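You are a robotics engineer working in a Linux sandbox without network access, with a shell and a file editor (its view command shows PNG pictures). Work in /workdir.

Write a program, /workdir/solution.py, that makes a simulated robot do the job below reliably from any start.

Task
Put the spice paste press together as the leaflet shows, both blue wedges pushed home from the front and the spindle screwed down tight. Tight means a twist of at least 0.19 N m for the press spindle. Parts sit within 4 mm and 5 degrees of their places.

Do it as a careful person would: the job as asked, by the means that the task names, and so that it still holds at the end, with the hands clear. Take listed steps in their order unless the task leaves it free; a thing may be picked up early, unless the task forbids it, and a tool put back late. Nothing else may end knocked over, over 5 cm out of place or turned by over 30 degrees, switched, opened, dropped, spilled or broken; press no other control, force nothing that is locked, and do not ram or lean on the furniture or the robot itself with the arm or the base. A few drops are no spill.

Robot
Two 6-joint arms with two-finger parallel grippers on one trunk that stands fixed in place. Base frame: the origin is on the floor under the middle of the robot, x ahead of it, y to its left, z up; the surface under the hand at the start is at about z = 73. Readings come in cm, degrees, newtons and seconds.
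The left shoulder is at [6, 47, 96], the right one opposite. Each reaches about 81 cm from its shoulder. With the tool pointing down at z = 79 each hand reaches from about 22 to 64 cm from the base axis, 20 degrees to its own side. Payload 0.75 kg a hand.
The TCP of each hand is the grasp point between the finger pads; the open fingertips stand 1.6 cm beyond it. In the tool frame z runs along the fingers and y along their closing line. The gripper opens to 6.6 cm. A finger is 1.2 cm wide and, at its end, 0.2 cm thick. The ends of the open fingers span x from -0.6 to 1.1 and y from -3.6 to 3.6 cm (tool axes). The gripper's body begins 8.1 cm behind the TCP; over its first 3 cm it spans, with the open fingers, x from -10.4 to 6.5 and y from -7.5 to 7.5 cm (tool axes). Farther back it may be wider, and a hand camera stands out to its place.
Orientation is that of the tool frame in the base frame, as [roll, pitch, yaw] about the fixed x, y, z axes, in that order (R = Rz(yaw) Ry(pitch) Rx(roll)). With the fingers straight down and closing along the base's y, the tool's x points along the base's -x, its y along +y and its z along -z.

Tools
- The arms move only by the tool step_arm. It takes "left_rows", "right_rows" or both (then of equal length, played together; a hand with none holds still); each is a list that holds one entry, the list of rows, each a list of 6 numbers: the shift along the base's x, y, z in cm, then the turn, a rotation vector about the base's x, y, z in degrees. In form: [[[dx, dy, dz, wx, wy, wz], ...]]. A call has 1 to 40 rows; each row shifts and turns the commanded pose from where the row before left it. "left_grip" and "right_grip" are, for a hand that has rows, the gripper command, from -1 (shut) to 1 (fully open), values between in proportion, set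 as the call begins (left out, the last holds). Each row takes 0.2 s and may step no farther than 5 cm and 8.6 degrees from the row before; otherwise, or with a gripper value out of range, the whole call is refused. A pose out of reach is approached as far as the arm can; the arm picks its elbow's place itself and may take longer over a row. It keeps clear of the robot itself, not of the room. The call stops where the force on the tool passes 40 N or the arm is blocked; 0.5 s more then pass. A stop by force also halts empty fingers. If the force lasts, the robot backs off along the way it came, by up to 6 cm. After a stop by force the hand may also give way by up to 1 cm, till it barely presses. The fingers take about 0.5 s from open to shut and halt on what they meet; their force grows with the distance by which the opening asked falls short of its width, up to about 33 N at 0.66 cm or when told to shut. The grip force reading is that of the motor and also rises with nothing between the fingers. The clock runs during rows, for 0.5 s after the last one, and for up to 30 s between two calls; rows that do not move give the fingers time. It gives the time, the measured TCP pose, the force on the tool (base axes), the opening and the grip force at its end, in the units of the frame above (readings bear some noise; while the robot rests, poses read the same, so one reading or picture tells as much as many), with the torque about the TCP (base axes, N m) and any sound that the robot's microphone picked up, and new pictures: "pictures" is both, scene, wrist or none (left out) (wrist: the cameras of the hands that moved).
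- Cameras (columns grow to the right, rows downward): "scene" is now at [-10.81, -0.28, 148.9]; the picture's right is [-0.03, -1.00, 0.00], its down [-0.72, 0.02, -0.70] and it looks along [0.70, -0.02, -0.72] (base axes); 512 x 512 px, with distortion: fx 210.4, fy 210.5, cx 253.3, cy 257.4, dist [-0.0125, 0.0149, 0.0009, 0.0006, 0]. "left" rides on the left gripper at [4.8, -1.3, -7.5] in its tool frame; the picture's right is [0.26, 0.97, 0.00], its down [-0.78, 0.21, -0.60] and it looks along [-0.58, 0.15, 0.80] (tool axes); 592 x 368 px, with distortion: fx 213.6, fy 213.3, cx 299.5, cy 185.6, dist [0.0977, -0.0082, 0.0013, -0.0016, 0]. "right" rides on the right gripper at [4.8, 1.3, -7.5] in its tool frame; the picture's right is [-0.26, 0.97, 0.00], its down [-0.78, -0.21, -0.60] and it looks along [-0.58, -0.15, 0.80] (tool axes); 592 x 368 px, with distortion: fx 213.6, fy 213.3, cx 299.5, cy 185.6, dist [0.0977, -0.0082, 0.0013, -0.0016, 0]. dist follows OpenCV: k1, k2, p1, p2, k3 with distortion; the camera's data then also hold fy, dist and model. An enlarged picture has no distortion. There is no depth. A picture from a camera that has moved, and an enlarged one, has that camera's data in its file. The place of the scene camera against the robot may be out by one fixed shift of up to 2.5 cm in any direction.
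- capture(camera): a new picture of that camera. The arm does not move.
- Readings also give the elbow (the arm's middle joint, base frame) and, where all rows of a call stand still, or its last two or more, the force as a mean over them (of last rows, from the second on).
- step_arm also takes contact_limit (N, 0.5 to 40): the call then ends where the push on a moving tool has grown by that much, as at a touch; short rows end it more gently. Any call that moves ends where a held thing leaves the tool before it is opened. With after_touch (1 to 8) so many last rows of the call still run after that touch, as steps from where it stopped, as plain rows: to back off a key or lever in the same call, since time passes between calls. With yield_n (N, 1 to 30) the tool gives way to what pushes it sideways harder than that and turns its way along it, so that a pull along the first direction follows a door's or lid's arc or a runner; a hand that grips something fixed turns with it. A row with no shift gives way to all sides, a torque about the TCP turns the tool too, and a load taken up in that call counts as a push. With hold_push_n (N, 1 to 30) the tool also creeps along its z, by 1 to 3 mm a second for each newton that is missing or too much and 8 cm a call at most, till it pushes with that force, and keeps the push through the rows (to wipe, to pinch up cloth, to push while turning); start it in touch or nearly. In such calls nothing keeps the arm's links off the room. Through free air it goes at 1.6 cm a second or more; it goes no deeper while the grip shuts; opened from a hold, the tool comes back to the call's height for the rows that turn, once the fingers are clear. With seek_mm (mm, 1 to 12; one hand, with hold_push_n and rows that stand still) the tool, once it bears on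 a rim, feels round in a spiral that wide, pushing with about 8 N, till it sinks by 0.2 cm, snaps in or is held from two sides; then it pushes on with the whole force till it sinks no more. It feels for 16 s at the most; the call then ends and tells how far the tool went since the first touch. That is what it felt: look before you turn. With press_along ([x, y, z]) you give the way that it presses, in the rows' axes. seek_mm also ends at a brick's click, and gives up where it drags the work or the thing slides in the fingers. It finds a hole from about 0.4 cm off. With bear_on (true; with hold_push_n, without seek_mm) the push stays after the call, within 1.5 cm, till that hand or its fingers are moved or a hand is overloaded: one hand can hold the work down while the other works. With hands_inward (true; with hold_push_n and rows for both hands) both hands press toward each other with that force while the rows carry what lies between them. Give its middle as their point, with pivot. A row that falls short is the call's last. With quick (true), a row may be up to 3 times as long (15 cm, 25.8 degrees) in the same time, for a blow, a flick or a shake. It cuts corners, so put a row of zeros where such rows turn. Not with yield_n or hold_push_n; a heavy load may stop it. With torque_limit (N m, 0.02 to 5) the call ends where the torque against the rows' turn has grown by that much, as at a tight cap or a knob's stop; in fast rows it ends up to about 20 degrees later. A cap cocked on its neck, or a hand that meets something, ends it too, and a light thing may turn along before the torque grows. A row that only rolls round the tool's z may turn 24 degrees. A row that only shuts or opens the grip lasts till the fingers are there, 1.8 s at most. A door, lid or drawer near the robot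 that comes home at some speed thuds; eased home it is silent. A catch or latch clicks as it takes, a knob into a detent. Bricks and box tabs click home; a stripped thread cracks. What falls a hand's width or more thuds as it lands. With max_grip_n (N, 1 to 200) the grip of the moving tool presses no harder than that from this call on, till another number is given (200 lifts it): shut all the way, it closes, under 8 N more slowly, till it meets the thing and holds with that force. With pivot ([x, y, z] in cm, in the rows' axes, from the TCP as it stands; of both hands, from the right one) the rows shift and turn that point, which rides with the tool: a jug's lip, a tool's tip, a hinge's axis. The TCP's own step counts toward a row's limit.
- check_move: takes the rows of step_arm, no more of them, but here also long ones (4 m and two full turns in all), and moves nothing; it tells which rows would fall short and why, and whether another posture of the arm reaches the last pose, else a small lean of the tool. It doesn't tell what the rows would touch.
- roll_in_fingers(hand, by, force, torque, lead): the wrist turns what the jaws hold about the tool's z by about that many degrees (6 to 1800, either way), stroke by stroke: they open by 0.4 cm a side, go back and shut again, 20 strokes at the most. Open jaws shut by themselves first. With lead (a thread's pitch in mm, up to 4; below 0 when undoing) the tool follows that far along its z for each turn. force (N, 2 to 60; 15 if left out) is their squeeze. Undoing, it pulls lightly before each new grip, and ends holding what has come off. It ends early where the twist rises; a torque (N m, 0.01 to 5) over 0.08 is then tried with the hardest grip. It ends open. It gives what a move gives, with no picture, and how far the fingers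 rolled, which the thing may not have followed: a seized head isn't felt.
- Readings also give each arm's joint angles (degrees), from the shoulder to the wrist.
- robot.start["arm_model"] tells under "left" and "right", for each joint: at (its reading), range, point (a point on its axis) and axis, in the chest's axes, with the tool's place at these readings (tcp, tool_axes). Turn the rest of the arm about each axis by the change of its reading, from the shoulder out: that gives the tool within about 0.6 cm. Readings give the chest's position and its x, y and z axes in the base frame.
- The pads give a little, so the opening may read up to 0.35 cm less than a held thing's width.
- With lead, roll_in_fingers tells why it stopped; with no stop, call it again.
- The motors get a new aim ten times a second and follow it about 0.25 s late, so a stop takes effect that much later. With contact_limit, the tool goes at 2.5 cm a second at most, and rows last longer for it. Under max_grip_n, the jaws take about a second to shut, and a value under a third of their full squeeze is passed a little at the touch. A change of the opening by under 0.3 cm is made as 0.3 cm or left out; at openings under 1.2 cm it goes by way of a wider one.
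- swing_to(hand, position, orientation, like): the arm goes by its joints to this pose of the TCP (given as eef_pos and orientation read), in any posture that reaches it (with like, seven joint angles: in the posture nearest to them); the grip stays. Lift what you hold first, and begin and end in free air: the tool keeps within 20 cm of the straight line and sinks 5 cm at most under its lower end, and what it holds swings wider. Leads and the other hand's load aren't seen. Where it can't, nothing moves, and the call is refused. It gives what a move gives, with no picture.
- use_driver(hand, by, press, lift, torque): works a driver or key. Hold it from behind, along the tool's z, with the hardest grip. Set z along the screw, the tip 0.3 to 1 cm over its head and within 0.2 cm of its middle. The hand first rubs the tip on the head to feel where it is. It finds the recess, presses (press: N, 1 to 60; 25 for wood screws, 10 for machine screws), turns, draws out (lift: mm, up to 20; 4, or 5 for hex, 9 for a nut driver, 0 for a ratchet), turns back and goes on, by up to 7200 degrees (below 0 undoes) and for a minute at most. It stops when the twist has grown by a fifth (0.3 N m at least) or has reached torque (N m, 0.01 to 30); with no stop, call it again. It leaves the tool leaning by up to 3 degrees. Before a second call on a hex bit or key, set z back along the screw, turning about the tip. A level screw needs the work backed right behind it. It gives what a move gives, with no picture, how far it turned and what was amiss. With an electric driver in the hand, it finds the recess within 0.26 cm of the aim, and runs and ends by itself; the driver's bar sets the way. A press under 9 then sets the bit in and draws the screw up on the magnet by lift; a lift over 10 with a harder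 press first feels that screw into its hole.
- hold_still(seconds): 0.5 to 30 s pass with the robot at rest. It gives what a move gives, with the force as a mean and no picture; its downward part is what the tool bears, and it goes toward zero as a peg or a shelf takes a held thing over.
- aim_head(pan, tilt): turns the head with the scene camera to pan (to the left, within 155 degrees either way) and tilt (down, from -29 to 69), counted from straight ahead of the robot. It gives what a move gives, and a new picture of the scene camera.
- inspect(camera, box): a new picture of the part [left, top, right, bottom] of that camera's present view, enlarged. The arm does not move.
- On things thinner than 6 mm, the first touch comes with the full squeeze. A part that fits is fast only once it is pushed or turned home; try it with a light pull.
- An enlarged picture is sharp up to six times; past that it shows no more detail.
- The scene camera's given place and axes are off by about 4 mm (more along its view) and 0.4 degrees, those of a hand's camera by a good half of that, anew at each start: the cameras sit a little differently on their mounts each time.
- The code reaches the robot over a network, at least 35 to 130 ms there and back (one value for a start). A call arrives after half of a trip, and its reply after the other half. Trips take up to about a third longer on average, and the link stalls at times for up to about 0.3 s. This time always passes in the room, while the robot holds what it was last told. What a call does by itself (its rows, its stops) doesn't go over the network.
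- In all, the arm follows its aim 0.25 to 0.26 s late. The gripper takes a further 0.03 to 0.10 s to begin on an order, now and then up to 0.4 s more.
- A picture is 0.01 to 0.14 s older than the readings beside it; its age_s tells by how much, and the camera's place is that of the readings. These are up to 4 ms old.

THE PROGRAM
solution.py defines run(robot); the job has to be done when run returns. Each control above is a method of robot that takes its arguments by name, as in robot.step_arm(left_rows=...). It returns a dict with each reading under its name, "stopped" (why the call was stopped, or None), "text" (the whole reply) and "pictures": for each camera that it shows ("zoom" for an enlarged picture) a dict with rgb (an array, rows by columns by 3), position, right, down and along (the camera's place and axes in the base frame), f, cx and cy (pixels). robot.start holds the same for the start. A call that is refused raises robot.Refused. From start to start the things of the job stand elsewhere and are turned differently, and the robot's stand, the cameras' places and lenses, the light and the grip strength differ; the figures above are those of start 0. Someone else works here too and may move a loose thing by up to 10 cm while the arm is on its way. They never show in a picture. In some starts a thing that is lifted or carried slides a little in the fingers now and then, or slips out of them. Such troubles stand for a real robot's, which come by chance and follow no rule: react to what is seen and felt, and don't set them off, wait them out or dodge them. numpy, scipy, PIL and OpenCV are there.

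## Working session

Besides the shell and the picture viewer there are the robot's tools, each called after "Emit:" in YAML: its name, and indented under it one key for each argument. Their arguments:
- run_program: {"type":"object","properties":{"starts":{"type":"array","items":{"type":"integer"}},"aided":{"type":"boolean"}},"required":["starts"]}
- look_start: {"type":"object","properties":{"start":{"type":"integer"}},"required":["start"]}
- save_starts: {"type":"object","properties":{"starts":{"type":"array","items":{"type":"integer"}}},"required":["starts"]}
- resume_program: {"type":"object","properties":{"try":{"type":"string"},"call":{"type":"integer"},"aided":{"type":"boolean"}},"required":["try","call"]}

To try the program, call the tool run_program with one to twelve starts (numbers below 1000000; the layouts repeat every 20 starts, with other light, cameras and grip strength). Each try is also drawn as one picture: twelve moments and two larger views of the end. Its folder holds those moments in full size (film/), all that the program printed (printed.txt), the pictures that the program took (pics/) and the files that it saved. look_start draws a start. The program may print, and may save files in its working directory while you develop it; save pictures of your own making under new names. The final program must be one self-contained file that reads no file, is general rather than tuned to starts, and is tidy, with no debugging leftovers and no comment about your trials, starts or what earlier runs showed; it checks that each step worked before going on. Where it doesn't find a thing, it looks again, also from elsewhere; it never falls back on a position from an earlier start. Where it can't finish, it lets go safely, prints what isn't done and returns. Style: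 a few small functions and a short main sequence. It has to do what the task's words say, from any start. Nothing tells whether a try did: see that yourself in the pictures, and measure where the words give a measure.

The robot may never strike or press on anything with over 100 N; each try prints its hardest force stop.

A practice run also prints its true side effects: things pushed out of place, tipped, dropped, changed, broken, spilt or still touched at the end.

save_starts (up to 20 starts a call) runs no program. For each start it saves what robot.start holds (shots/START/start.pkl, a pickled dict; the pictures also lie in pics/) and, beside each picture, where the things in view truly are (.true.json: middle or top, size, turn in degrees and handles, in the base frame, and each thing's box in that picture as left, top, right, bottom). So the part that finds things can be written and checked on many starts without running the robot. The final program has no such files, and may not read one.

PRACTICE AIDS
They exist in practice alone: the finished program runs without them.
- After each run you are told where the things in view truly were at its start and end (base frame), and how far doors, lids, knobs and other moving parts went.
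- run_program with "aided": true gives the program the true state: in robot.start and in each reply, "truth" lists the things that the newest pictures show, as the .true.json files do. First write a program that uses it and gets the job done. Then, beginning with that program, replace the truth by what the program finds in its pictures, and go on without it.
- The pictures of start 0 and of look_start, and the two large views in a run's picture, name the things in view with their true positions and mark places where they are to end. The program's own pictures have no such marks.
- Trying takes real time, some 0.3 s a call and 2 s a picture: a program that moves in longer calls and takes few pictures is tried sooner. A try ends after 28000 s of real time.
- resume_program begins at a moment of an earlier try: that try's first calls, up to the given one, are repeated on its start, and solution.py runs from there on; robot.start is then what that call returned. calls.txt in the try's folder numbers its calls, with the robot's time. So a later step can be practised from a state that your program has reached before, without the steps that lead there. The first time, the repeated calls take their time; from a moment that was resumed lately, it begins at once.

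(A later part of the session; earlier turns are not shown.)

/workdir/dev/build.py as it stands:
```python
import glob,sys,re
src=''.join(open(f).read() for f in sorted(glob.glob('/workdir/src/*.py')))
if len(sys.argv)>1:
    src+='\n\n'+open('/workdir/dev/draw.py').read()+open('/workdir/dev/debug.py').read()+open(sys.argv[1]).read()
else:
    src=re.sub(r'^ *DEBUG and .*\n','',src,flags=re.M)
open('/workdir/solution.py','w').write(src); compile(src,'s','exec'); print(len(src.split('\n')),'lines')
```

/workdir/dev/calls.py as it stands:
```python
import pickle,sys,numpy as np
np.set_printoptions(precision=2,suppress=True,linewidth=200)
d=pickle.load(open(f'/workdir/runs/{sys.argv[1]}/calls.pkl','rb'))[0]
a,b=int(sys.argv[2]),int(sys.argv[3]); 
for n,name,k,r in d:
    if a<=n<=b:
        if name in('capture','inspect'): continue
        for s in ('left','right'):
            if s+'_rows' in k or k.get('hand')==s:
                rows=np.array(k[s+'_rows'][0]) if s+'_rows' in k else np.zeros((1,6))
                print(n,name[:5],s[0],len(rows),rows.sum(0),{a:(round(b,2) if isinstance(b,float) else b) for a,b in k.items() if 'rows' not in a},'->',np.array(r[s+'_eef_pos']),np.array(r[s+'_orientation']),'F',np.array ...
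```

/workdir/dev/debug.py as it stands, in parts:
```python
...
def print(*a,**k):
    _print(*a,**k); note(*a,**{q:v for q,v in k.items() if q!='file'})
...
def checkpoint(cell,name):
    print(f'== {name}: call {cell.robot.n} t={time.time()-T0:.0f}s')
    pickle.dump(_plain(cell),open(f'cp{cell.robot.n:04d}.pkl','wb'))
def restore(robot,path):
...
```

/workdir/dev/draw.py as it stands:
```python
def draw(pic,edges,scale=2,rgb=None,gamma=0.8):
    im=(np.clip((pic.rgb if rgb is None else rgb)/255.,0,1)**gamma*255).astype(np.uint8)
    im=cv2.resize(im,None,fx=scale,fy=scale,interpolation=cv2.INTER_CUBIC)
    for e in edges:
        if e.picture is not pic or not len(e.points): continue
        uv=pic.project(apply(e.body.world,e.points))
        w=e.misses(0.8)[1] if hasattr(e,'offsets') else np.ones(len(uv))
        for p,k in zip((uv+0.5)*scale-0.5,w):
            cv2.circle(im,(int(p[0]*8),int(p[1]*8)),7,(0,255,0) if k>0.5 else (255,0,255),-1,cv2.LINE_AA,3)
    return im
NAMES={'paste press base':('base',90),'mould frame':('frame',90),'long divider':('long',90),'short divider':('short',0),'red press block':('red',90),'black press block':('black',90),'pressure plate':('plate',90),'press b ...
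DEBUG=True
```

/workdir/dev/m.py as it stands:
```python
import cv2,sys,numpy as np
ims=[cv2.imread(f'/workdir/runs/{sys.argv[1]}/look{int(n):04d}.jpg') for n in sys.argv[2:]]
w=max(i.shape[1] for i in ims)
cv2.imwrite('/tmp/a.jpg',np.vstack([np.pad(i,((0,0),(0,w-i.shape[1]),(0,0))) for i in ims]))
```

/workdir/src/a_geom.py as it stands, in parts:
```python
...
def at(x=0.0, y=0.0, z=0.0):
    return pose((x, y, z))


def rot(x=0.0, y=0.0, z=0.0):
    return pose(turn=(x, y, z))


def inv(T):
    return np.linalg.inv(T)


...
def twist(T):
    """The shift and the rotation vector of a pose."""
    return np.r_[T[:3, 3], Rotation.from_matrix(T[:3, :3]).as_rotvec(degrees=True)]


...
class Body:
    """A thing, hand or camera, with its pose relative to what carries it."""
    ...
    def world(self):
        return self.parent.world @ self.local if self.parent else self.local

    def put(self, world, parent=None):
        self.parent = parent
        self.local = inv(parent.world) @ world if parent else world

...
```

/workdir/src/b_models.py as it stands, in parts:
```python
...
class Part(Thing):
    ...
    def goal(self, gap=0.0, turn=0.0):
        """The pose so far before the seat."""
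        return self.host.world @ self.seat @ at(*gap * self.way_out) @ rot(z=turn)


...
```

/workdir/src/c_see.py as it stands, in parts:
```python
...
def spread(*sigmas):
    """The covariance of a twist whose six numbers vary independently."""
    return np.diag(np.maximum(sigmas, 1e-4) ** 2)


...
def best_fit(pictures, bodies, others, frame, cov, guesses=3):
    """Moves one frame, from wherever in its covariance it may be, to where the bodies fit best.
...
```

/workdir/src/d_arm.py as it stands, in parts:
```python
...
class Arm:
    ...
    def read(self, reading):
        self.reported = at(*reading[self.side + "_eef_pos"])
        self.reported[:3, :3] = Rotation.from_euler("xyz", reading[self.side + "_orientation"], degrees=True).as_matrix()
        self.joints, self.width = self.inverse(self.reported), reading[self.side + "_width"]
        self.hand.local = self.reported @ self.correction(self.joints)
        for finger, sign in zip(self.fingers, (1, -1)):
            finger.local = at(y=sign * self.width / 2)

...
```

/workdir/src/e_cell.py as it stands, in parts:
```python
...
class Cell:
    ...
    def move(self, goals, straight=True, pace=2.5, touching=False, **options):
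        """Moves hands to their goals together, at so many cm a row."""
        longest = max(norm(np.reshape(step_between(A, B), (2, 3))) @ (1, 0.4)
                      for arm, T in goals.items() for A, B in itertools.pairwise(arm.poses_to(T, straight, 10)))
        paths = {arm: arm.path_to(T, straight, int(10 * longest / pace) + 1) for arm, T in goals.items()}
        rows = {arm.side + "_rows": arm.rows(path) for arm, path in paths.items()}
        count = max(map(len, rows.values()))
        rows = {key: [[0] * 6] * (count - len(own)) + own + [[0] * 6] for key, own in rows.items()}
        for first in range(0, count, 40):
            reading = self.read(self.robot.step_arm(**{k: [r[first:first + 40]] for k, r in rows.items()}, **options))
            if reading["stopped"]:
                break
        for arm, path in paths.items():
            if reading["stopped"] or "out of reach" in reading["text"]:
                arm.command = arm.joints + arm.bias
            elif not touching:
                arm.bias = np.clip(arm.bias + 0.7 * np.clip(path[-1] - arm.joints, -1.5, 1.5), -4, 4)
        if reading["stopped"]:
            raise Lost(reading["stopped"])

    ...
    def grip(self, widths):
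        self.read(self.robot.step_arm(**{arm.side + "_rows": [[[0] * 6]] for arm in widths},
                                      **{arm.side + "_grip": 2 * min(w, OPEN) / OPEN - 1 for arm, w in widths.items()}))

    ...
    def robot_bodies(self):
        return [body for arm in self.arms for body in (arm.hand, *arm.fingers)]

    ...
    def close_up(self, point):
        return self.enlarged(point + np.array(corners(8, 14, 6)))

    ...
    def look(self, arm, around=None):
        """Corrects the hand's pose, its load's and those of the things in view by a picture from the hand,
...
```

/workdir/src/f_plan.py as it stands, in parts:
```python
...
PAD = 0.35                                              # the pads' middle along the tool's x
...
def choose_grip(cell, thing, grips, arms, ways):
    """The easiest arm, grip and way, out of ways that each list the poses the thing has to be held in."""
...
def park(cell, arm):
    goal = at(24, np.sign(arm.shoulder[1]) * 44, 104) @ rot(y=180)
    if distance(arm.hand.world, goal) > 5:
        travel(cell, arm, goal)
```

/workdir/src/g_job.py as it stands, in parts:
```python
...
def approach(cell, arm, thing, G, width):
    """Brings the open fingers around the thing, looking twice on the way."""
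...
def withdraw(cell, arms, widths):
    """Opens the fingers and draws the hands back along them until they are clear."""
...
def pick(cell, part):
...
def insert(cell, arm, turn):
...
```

Emit:
resume_program:
  try: "022_start0"
  call: 163

```text
start 0: the program ran to its end; ended at 224 s after 34 calls; force stops 0; side effects: none; picture: runs/024_start0/film.png
truly, at the start (base frame, cm): paste press base middle [52.0, 2.0, 80.7], turned -90.0 degrees; mould frame middle [64.2, 37.5, 75.5], turned -90.0 degrees; long divider middle [54.5, 37.5, 75.5], turned -90.0 degrees; short divider middle [48.8, 37.5, 75.5], turned -90.0 degrees; red press block middle [48.4, -17.4, 76.1], turned 2.0 degrees; red press block middle [49.0, -32.2, 76.1], turned 2.0 degrees; black press block middle [48.7, -24.8, 76.1], turned 2.0 degrees; black press block middle [49.3, -39.6, 76.1], turned 2.0 degrees; pressure plate middle [66.0, -27.7, 74.9], turned -88.0 degrees; press beam middle [57.5, -28.1, 74.9], turned -88.0 degrees; locking wedge middle [51.9, 25.0, 74.7], turned -90.0 degrees; locking wedge middle [51.9, 19.8, 74.7], turned -90.0 degrees; press spindle middle [64.5, 22.0, 77.9], turned -90.0 degrees; parts board middle [58.0, 31.5, 75.4], turned -90.0 degrees; parts board middle [57.5, -28.1, 73.4], turned -88.0 degrees
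truly, at the end (base frame, cm): paste press base middle [32.8, 2.9, 80.7], turned -88.0 degrees; mould frame middle [64.2, 37.5, 75.5], turned -90.0 degrees; long divider middle [54.5, 37.5, 75.5], turned -90.0 degrees; short divider middle [48.8, 37.5, 75.5], turned -90.0 degrees; red press block middle [48.4, -17.4, 76.1], turned 2.0 degrees; red press block middle [49.0, -32.2, 76.1], turned 2.0 degrees; black press block middle [48.7, -24.8, 76.1], turned 2.0 degrees; black press block middle [49.3, -39.6, 76.1], turned 2.0 degrees; pressure plate middle [66.0, -27.7, 74.9], turned -88.0 degrees; press beam middle [32.8, 2.9, 85.3], turned -89.0 degrees; locking wedge middle [32.6, 12.9, 87.1], turned -87.0 degrees; locking wedge middle [51.9, 19.8, 74.7], turned -90.0 degrees; press spindle middle [64.5, 22.0, 77.9], turned -90.0 degrees; parts board middle [58.0, 31.5, 75.4], turned -90.0 degrees
start [ 0.01 -0.11 -0.2   0.11  2.21 -0.52] F [-20.3  14.8  10.5] base [34.46  2.23  1.62] 1.28
0 [-0.   -0.1  -0.13  0.24  0.45  0.02] F [ 3.4 -6.7 -0.7] base [34.45  2.26  1.53] 1.28
0.4 [-0.17 -0.08 -0.07  0.12 -0.01 -0.16] F [  7.7 -10.4  -1.7] base [34.45  2.26  1.54] 1.28
0.8 [-0.62 -0.09 -0.14 -0.43  0.29 -0.25] F [ 7.9 -9.9 -1.3] base [34.45  2.26  1.53] 1.28
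1.2 [-1.08  0.07 -0.1  -0.02  0.21 -0.26] F [  6.6 -10.3  -1.9] base [34.45  2.26  1.49] 1.28
1.6 [-1.33 -0.04 -0.1  -0.11  0.15 -0.24] F [ 6.4 -9.7 -2.1] base [34.45  2.26  1.5 ] 1.28
0.8 [-0.66 -0.08 -0.14  0.13  0.12 -0.39] F [-7.7  7.6  3.3] base [34.45  2.26  1.53] 1.28
0 [-0.05 -0.11 -0.13 -0.07  0.57 -0.37] F [-8.8  8.4  4. ] base [34.46  2.26  1.55] 1.28
-0.5 [ 0.01 -0.1  -0.08 -0.21  0.74 -0.29] F [-11.    8.2  -1.2] base [34.48  2.26  1.46] 1.28
left [-0.04 -0.07 -0.01  0.01 -0.02  0.89] F [-0.9  0.9 -5.7] base [34.49  2.28  1.39] 2.48
grip base left at [-1.    9.65 15.95] x [0. 1. 0.] z [ 0.  0. -1.] turn 0 cost 0.00
Traceback (most recent call last):
  File "solution.py", line 1259, in run
    try: main(robot,spy)
         ~~~~^^^^^^^^^^^
  File "solution.py", line 1280, in run
    approach(cell,arm,cell.base,Gp,width); show(cell,arm,'around',part)
    ~~~~~~~~^^^^^^^^^^^^^^^^^^^^^^^^^^^^^
  File "solution.py", line 1032, in approach
    travel(cell, arm, thing.world @ G @ at(z=-FAR))
    ~~~~~~^^^^^^^^^^^^^^^^^^^^^^^^^^^^^^^^^^^^^^^^^
  File "solution.py", line 1015, in travel
    cell.reach({arm: T}, within=1.0, tries=2, straight=False, pace=3.0 if arm.held else 4.5)
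    ~~~~~~~~~~^^^^^^^^^^^^^^^^^^^^^^^^^^^^^^^^^^^^^^^^^^^^^^^^^^^^^^^^^^^^^^^^^^^^^^^^^^^^^^
  File "solution.py", line 789, in reach
    self.move(goals, **options)
    ~~~~~~~~~^^^^^^^^^^^^^^^^^^
  File "solution.py", line 775, in move
    reading = self.read(self.robot.step_arm(**{k: [r[first:first + 40]] for k, r in rows.items()}, **options))
                        ~~~~~~~~~~~~~~~~~~~^^^^^^^^^^^^^^^^^^^^^^^^^^^^^^^^^^^^^^^^^^^^^^^^^^^^^^^^^^^^^^^^^^
  File "solution.py", line 1205, in g
    t=time.time(); r=f(**k); s.n+=1; SPENT[name]=SPENT.get(name,0)+time.time()-t
                     ~^^^^^
Refused: row 2 steps farther than a row can; nothing moved
real time 44 {'capture': 6, 'inspect': 5, 'step_arm': 28}
```

```bash
cd /workdir; sed -i 's/@ (1, 0.4)$/@ (1, 0.55)/' src/e_cell.py; grep -n "0.55)" src/e_cell.py
cat > dev/t2.py <<'E'
def show(cell,arm,tag,part):
    r=cell.robot.last
    cell.look(arm, part.goal()[:3,3])
    print(tag,twist(inv(part.goal())@part.world),'F',np.array(r.get(arm.side+'_force',0)),'base',twist(cell.base.world)[[0,1,5]],arm.width)
@guarded
def run(robot,spy):
    cell=spy[0]=restore(robot,'/workdir/runs/022_start0/cp0163.pkl')
    part=cell.parts[10]; arm=cell.arms[0]
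    cell.move({arm:arm.hand.world},touching=True)
    part.put(part.world,part.host); arm.held=None
    withdraw(cell,[arm],[arm.width]); show(cell,arm,'left',part)
    arm,Gp,width,_=choose_grip(cell,cell.base,[((-1,10,15.95),X,3.7)],[arm],{0:[cell.base.world]})
    approach(cell,arm,cell.base,Gp,width); show(cell,arm,'around',part)
    cell.grip({arm:0}); print(cell.robot.last['left_gripper_force']); show(cell,arm,'pinched',part)
    withdraw(cell,[arm],[arm.width]); show(cell,arm,'left',part)
    checkpoint(cell,'pinched')
    part=cell.parts[11]
    arm,turn=pick(cell,part); checkpoint(cell,'picked')
    insert(cell,arm,turn); checkpoint(cell,'in')
E
python3 dev/build.py dev/t2.py
```

```text
42:        longest = max(norm(np.reshape(step_between(A, B), (2, 3))) @ (1, 0.55)
1283 lines
```

Emit:
resume_program:
  try: "022_start0"
  call: 163

```text
start 0: the program ran to its end; ended at 304 s after 100 calls; force stops 0; side effects: rp spindle is still touched; picture: runs/025_start0/film.png
truly, at the start (base frame, cm): paste press base middle [52.0, 2.0, 80.7], turned -90.0 degrees; mould frame middle [64.2, 37.5, 75.5], turned -90.0 degrees; long divider middle [54.5, 37.5, 75.5], turned -90.0 degrees; short divider middle [48.8, 37.5, 75.5], turned -90.0 degrees; red press block middle [48.4, -17.4, 76.1], turned 2.0 degrees; red press block middle [49.0, -32.2, 76.1], turned 2.0 degrees; black press block middle [48.7, -24.8, 76.1], turned 2.0 degrees; black press block middle [49.3, -39.6, 76.1], turned 2.0 degrees; pressure plate middle [66.0, -27.7, 74.9], turned -88.0 degrees; press beam middle [57.5, -28.1, 74.9], turned -88.0 degrees; locking wedge middle [51.9, 25.0, 74.7], turned -90.0 degrees; locking wedge middle [51.9, 19.8,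 74.7], turned -90.0 degrees; press spindle middle [64.5, 22.0, 77.9], turned -90.0 degrees; parts board middle [58.0, 31.5, 75.4], turned -90.0 degrees; parts board middle [57.5, -28.1, 73.4], turned -88.0 degrees
truly, at the end (base frame, cm): paste press base middle [32.8, 2.9, 80.7], turned -88.0 degrees; mould frame middle [64.2, 37.5, 75.5], turned -90.0 degrees; short divider middle [48.8, 37.5, 75.5], turned -90.0 degrees; red press block middle [48.4, -17.4, 76.1], turned 2.0 degrees; red press block middle [49.0, -32.2, 76.1], turned 2.0 degrees; black press block middle [48.7, -24.8, 76.1], turned 2.0 degrees; black press block middle [49.3, -39.6, 76.1], turned 2.0 degrees; pressure plate middle [66.0, -27.7, 74.9], turned -88.0 degrees; press beam middle [32.8, 2.8, 85.4], turned -88.0 degrees; locking wedge middle [32.5, 12.8, 87.2], turned -87.0 degrees; locking wedge middle [51.9, 19.8, 74.7], turned -90.0 degrees; press spindle middle [32.8, 2.8, 87.8], turned -147.0 degrees; parts board middle [58.0, 31.5, 75.4], turned -90.0 degrees; parts board middle [57.5, -28.1, 73.4], turned -88.0 degrees
left [-0.04 -0.1  -0.    0.02 -0.    0.05] F [-0.5  1.1 -5.8] base [34.44  2.25  1.61] 2.48
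grip base left at [-1.    9.65 15.95] x [0. 1. 0.] z [ 0.  0. -1.] turn 0 cost 0.00
around [-0.03 -0.08 -0.    0.04 -0.    0.06] F [ 1.8 -1.1  4.7] base [34.43  2.25  1.55] 5.88
32.9
pinched [-0.04 -0.07  0.    0.02 -0.01  0.2 ] F [ 3.6 -3.3  8.8] base [34.44  2.26  1.59] 3.54
left [-0.05 -0.09 -0.    0.02 -0.02  0.11] F [ 0.   0.2 -5.3] base [34.44  2.25  1.58] 4.74
== pinched: call 185 t=37s
grip spindle left at [0.3  0.   6.58] x [-0.87  0.   -0.5 ] z [ 0.5   0.   -0.87] turn 300 cost 0.60
closed 4.69 4.8
== picked: call 195 t=53s
  peck: out 3.10 off 0.23 [ 0.11 -0.19  3.1  -0.33  1.05 -0.28]
  peck: out 2.12 off 0.10 [-0.1  -0.03  2.12 -0.36  1.25  0.07]
  home: out 1.30 off 0.37 [ 0.36  0.01  1.3   0.37 -3.05 -0.69]
== in: call 263 t=146s
real time 146 {'step_arm': 118, 'capture': 12, 'inspect': 8}
```

```bash
cd /workdir; grep -A40 "== picked" runs/025_start0/log.txt | tail -9 | cut -c1-180; python3 dev/m.py 025_start0 260 263
```

```text
  align 3.55: out 3.29 off 0.07 [-0.06  0.02 -0.26  0.29 -0.4  -0.31]
    look@257 l [0.74/383 held 0.70/92] [0.77/1367 held 0.03/2] d[ 0.01 -0.02 -0.02  0.03  0.01  0.07] s[0.07 0.19] grasp[ 0.05  0.02  0.05 -0.16  1.32 -0.15]
  align 3.55: out 3.68 off 0.01 [0.   0.01 0.13 0.   0.05 0.26]
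    look@260 l [0.75/453 held 0.72/75] [0.78/1273 held 0.00/0] d[-0.02  0.02  0.01  0.01  0.02 -0.05] s[0.09 0.23] grasp[ 0.04  0.02  0.    0.03  2.01 -0.27]
  peck: out 2.12 off 0.10 [-0.1  -0.03  2.12 -0.36  1.25  0.07]
    look@263 l [0.75/358 held 0.65/65] [0.78/1202 held 0.16/8] d[ 0.02 -0.03 -0.01 -0.17 -0.11  0.03] s[0.13 0.3 ] grasp[ 0.2   0.04 -0.24 -0.21  1.01 -0.11]
  home: out 1.30 off 0.37 [ 0.36  0.01  1.3   0.37 -3.05 -0.69]
== in: call 263 t=146s
real time 146 {'step_arm': 118, 'capture': 12, 'inspect': 8}
```

View /tmp/a.jpg

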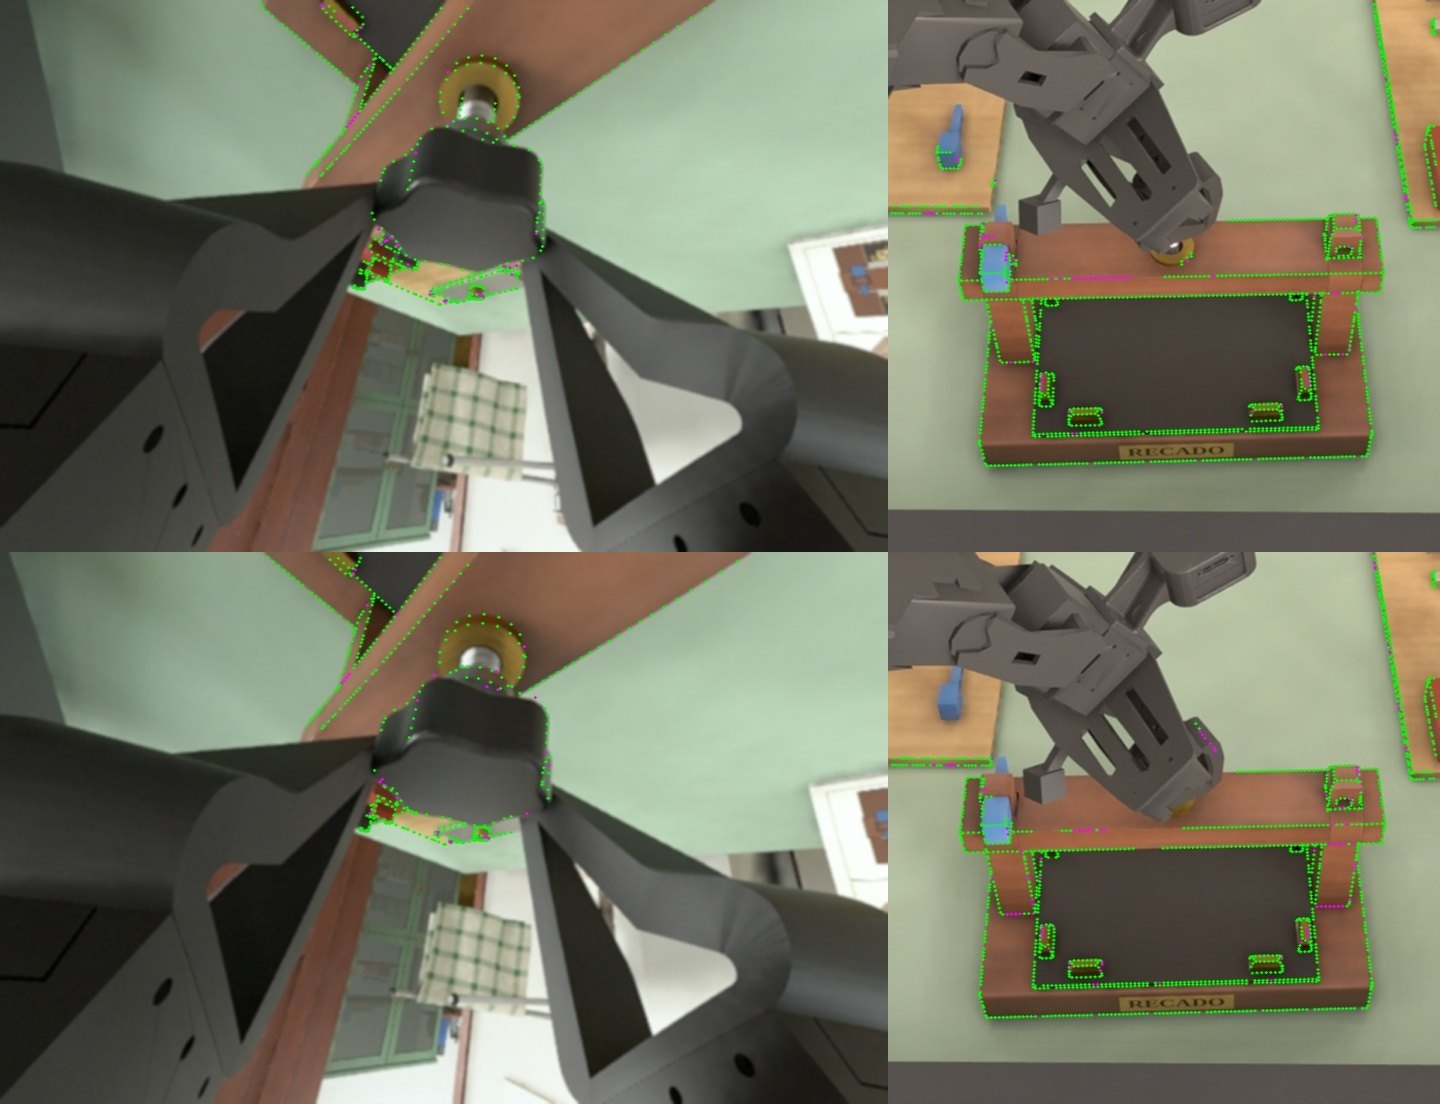

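```bash
cd /workdir; cat > dev/t2.py <<'E'
def show(cell,arm,tag,part):
    r=cell.robot.last
    cell.look(arm, part.goal()[:3,3])
    print(tag,twist(inv(part.goal())@part.world),'F',np.array(r.get(arm.side+'_force',0)),'base',twist(cell.base.world)[[0,1,5]],arm.width)
def where(cell,part):
    best=max(((best_fit([pic],[t],cell.robot_bodies()+[x for x in cell.things if x is not part],t,spread(.2,.2,.5,3,3,10)),t.world) for pic in [cell.close_up(part.world[:3,3])] for a in (0,20,40) for t in [Body('s',part.shape,part.world@rot(z=a))]),key=lambda r:r[0])
    part.put(best[1],part.host); print('spindle',round(best[0],2),twist(inv(part.goal())@part.world))
@guarded
def run(robot,spy):
    cell=spy[0]=restore(robot,'/workdir/runs/022_start0/cp0163.pkl')
    part=cell.parts[10]; arm=cell.arms[0]
    cell.move({arm:arm.hand.world},touching=True)
    part.put(part.world,part.host); arm.held=None
    withdraw(cell,[arm],[arm.width])
    part=cell.parts[11]; part.seat=at(z=0.45); part.entry=1.85
    arm,turn=pick(cell,part)
    insert(cell,arm,turn)
    cell.move({arm:arm.hand.world},touching=True)
    part.put(part.goal(0,turn),part.host); arm.held=None
    withdraw(cell,[arm],[arm.width]); park(cell,arm); where(cell,part)
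    checkpoint(cell,'in')
    part.seat=part.local
    for k in range(3):
        arm,G,width,_=choose_grip(cell,part,[((0,0,6.4),rot(z=a)[:3,0],4.8) for a in range(0,180,15)],cell.arms,{0:[part.world]})
        G=G@at(x=PAD)
        approach(cell,arm,part,G,width); print(arm.joints,arm.reported[:3,3])
        r=cell.read(cell.robot.roll_in_fingers(hand=arm.side,by=360,force=20,torque=0.26,lead=2.5)); print([l for l in r['text'].split('\n') if not l.startswith(('right','chest','head'))])
        arm.command=arm.joints+arm.bias
        withdraw(cell,[arm],[4.8]); park(cell,arm); where(cell,part); part.seat=part.local
E
python3 dev/build.py dev/t2.py
```

```text
1293 lines
```

Emit:
resume_program:
  try: "022_start0"
  call: 163

```text
start 0: the program ran to its end; ended at 533 s after 123 calls; force stops 0; side effects: none; picture: runs/026_start0/film.png
truly, at the start (base frame, cm): paste press base middle [52.0, 2.0, 80.7], turned -90.0 degrees; mould frame middle [64.2, 37.5, 75.5], turned -90.0 degrees; long divider middle [54.5, 37.5, 75.5], turned -90.0 degrees; short divider middle [48.8, 37.5, 75.5], turned -90.0 degrees; red press block middle [48.4, -17.4, 76.1], turned 2.0 degrees; red press block middle [49.0, -32.2, 76.1], turned 2.0 degrees; black press block middle [48.7, -24.8, 76.1], turned 2.0 degrees; black press block middle [49.3, -39.6, 76.1], turned 2.0 degrees; pressure plate middle [66.0, -27.7, 74.9], turned -88.0 degrees; press beam middle [57.5, -28.1, 74.9], turned -88.0 degrees; locking wedge middle [51.9, 25.0, 74.7], turned -90.0 degrees; locking wedge middle [51.9, 19.8, 74.7], turned -90.0 degrees; press spindle middle [64.5, 22.0, 77.9], turned -90.0 degrees; parts board middle [58.0, 31.5, 75.4], turned -90.0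 degrees; parts board middle [57.5, -28.1, 73.4], turned -88.0 degrees
truly, at the end (base frame, cm): paste press base middle [32.8, 2.9, 80.7], turned -88.0 degrees; mould frame middle [64.1, 37.6, 75.5], turned -90.0 degrees; long divider middle [54.4, 37.6, 75.5], turned -90.0 degrees; short divider middle [48.7, 37.7, 75.5], turned -90.0 degrees; red press block middle [48.4, -17.4, 76.1], turned 2.0 degrees; red press block middle [49.0, -32.2, 76.1], turned 2.0 degrees; black press block middle [48.7, -24.8, 76.1], turned 2.0 degrees; black press block middle [49.3, -39.6, 76.1], turned 2.0 degrees; pressure plate middle [66.0, -27.7, 74.9], turned -88.0 degrees; press beam middle [32.8, 3.0, 85.3], turned -88.0 degrees; locking wedge middle [32.4, 13.0, 87.1], turned -89.0 degrees; locking wedge middle [51.7, 20.0, 74.7], turned -90.0 degrees; press spindle middle [32.8, 3.0, 87.1], turned 150.0 degrees
grip spindle left at [0.3  0.   6.58] x [-0.87  0.   -0.5 ] z [ 0.5   0.   -0.87] turn 0 cost 0.60
closed 4.7 4.8
  peck: out 1.12 off 0.04 [-0.03 -0.02  1.12 -0.61  1.35 -0.02]
  home: out 0.05 off 0.03 [ 0.   -0.02  0.05 -0.09 -0.05 -1.  ]
spindle 0.77 [ 0.02  0.02 -0.02  0.42  0.2  -0.53]
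== in: call 234 t=102s
grip spindle left at [ 0.   -0.35  6.4 ] x [0. 1. 0.] z [ 0.  0. -1.] turn 0 cost 0.01
[-58.11  36.48  64.62  -0.6   81.01  27.67] [32.9   3.34 90.85]
   !! call 243 roll_in_fingers the arm has no room for the strokes ['fingers rolled: 142.0', 'strokes: 5', 'stopped: the arm has no room for the strokes']
['time: 348.7', 'left_eef_pos: [32.94, 3.17, 90.41]', 'left_orientation: [-179.3, 2.3, -45.2]', 'left_force: [0.0, 2.2, 3.7]', 'left_wrist_torque: [-0.1, 0.09, 0.09]', 'left_width: 4.33', 'left_gripper_force: 18.6', 'left_joint angles: [58.5, 37.2, 0.0, 64.2, -0.1, 81.0, -166.8]', 'left_elbow: [18.0, 27.49, 116.32]', 'fingers rolled: 142.0', 'strokes: 5', 'stopped: the arm has no room for the strokes']
spindle 0.77 [-0.04 -0.06 -0.17 -0.39 -0.03 39.79]
grip spindle left at [ 0.   -0.35  6.4 ] x [0. 1. 0.] z [ 0.  0. -1.] turn 0 cost 0.00
[-58.03  35.8   65.74  -0.38  79.71 -12.06] [33.03  3.41 90.88]
['time: 442.0', 'left_eef_pos: [32.98, 3.24, 89.81]', 'left_orientation: [-178.7, 1.1, -26.5]', 'left_force: [0.1, 0.4, 0.0]', 'left_mean force: [0.32, 0.31, 0.69]', 'left_wrist_torque: [-0.26, -0.04, 0.03]', 'left_width: 6.6', 'left_gripper_force: 0.1', 'left_joint angles: [58.5, 36.8, 0.0, 66.1, -0.6, 78.7, -147.9]', 'left_elbow: [17.9, 27.61, 116.49]', 'fingers rolled: 347.0', 'strokes: 5']
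spindle 0.74 [-0.01 -0.05 -0.19  0.66  0.07 15.32]
grip spindle left at [ 0.   -0.35  6.4 ] x [0. 1. 0.] z [ 0.  0. -1.] turn 0 cost 0.02
[-57.77  36.62  64.9   -1.32  80.18 -26.53] [33.03  3.24 90.58]
['time: 520.0', 'left_eef_pos: [32.99, 3.32, 90.44]', 'left_orientation: [-179.4, 2.1, -10.3]', 'left_force: [5.0, -6.5, 2.8]', 'left_mean force: [4.79, -7.77, 2.37]', 'left_wrist_torque: [0.14, 0.15, 0.02]', 'left_width: 6.57', 'left_gripper_force: 0.0', 'left_joint angles: [57.8, 36.5, 0.0, 65.3, 1.1, 80.0, -132.8]', 'left_elbow: [18.01, 27.82, 116.6]', 'fingers rolled: 360.0', 'strokes: 6']
spindle 0.77 [ 0.05  0.14 -0.31 -0.15  0.72 62.77]
real time 371 {'step_arm': 161, 'capture': 10, 'inspect': 7, 'roll_in_fingers': 180}
```

```bash
cd /workdir
grep -B3 -A2 "home:" runs/019_start0/log.txt | cut -c1-175 | head -30; python3 dev/calls.py 019_start0 372 380 | cut -c1-200
```

```text
    look@317 r [0.79/422 held 0.71/69] [0.76/1310 held 0.59/23] d[ 0.01  0.02 -0.03 -0.07 -0.06  0.01] s[0.08 0.21] grasp[ 0.02  0.08  0.03  0.04 -0.19  0.49]
  peck: out 2.33 off 0.03 [ 0.02  0.01  2.33 -0.82 -0.17  0.13]
    look@320 r [0.76/419 held 0.70/65] [0.76/1185 held 0.59/17] d[ 0.01 -0.02  0.04  0.08  0.    0.02] s[0.09 0.24] grasp[ 0.1   0.08  0.02  0.05 -1.45  0.42]
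  home: out 0.28 off 0.11 [-0.03 -0.1   0.28 -1.44  0.27  0.19]
    look@325 r [0.76/829] [0.75/1557] d[-0.01  0.01 -0.   -0.07 -0.01  0.  ] s[0.13 0.32]
  left: out 0.04 off 0.17
--
    look@375 r [0.80/413 held 0.75/87] [0.76/1827 held 0.69/25] d[ 0.01 -0.03 -0.01 -0.1  -0.02 -0.04] s[0.09 0.23] grasp[ 0.18  0.02 -0.13  0.35  0.23  0.15]
  peck: out 2.56 off 0.14 [-0.12 -0.08  2.56 -0.47  0.43 -0.02]
    look@378 r [0.77/362 held 0.56/45] [0.75/1746 held 0.54/12] d[ 0.03  0.05  0.01 -0.12  0.31  0.06] s[0.11 0.28] grasp[ 0.45  0.14 -0.66  0.27 -4.42  0.23]
  home: out 0.64 off 0.20 [ 0.18 -0.08  0.64 -4.51 -0.47  0.14]
    look@383 r [0.77/685] [0.76/1898] d[-0.03  0.02  0.05  0.48 -0.56 -0.28] s[0.13 0.31]
  left: out 0.06 off 0.14
--
    look@436 r [0.80/291 held 0.73/63] [0.77/1559 held 0.49/20] d[ 0.01  0.07  0.08  0.43 -0.08  0.11] s[0.08 0.23] grasp[ 0.08  0.04 -0.2  -0.67  0.15  0.17]
  peck: out 2.77 off 0.17 [ 0.12 -0.1   2.77 -0.38  0.5  -0.17]
    look@439 r [0.79/239 held 0.69/63] [0.77/1344 held 0.51/13] d[-0.02 -0.07 -0.12 -0.41 -0.19  0.01] s[0.12 0.31] grasp[ 0.06  0.   -0.14 -0.33 -0.07  0.19]
  home: out 0.14 off 0.10 [-0.05 -0.09  0.14 -0.07 -0.36  0.06]
    look@444 r [0.74/651] [0.77/1763] d[ 0.01 -0.06  0.04 -0.07  0.06  0.05] s[0.13 0.34]
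  left: out 0.02 off 0.12
--
    look@489 r [0.77/290 held 0.60/70] [0.76/1835 held 0.32/38] d[ 0.03  0.   -0.01 -0.02 -0.    0.18] s[0.09 0.23] grasp[ 0.49  0.22 -0.34  3.65 -4.12 -0.77]
  peck: out 2.05 off 0.22 [ 0.    0.2   2.05 -3.34  2.96 -0.3 ]
    look@492 r [0.79/261 held 0.62/66] [0.76/1846 held 0.50/13] d[-0.03 -0.04 -0.04 -0.41 -0.31  0.06] s[0.18 0.42] grasp[ 0.3   0.18 -0.27  3.42 -4.48 -0.86]
  home: out 0.31 off 0.20 [-0.09 -0.17  0.31 -1.34 -0.49  0.07]
    look@497 r [0.77/592] [0.76/2120] d[-0.03  0.09 -0.04  0.48  0.09 -0.17] s[0.14 0.34]
  left: out 0.00 off 0.10
--
    look@556 r [0.77/521 held 0.76/135] [0.69/1166 held 0.61/151] d[ 0.06 -0.02 -0.   -0.16  0.06 -0.01] s[0.09 0.23] grasp[0.05 0.03 0.05 0.03 1.56 0.04]
  peck: out 1.73 off 0.15 [-0.09 -0.12  1.73 -0.5  -0.51 -0.05]
373 step_ r 6 [-0.17 -0.28 -2.45 -0.21  1.44  0.07] {} -> [35.22 -1.45 83.41] [-177.2    1.3   94.7] F [1.9 2.3 3.4] w 1.09 
376 step_ r 8 [ 0.04 -0.1  -3.07  0.02 -0.8  -0.13] {} -> [35.3  -1.46 81.  ] [-178.     1.    94.8] F [-2.4 -1.1 11.8] w 1.09 
379 step_ r 1 [0 0 0 0 0 0] {'right_grip': -0.31} -> [35.31 -1.54 80.45] [-178.1    0.9   94.6] F [2.3 2.3 8. ] w 2.3 
380 step_ r 3 [ 0.34  0.6   3.82  2.41 -1.65 -0.02] {} -> [35.31 -1.65 81.54] [-178.2    1.1   94.7] F [-0.7 -0.7 -6. ] w 2.29 
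```

```bash
cd /workdir; python3 dev/m.py 019_start0 375 378; ls runs/019_start0 | grep look03[6-8]
```

```text
look0362.jpg
look0365.jpg
look0372.jpg
look0375.jpg
look0378.jpg
look0383.jpg
look0387.jpg
```

```bash
cd /workdir; ls; wc -l src/*.py dev/*.py
```

```text
dev
pics
runs
shots
solution.py
src
start0
  201 src/a_geom.py
  136 src/b_models.py
  264 src/c_see.py
  125 src/d_arm.py
  200 src/e_cell.py
   95 src/f_plan.py
  153 src/g_job.py
    7 dev/build.py
   11 dev/calls.py
   75 dev/debug.py
   12 dev/draw.py
  120 dev/hdr.py
    6 dev/lib.py
    4 dev/m.py
   13 dev/mont.py
   18 dev/offline.py
   52 dev/pmodels.py
   12 dev/t1.py
   29 dev/t2.py
 1533 total
```

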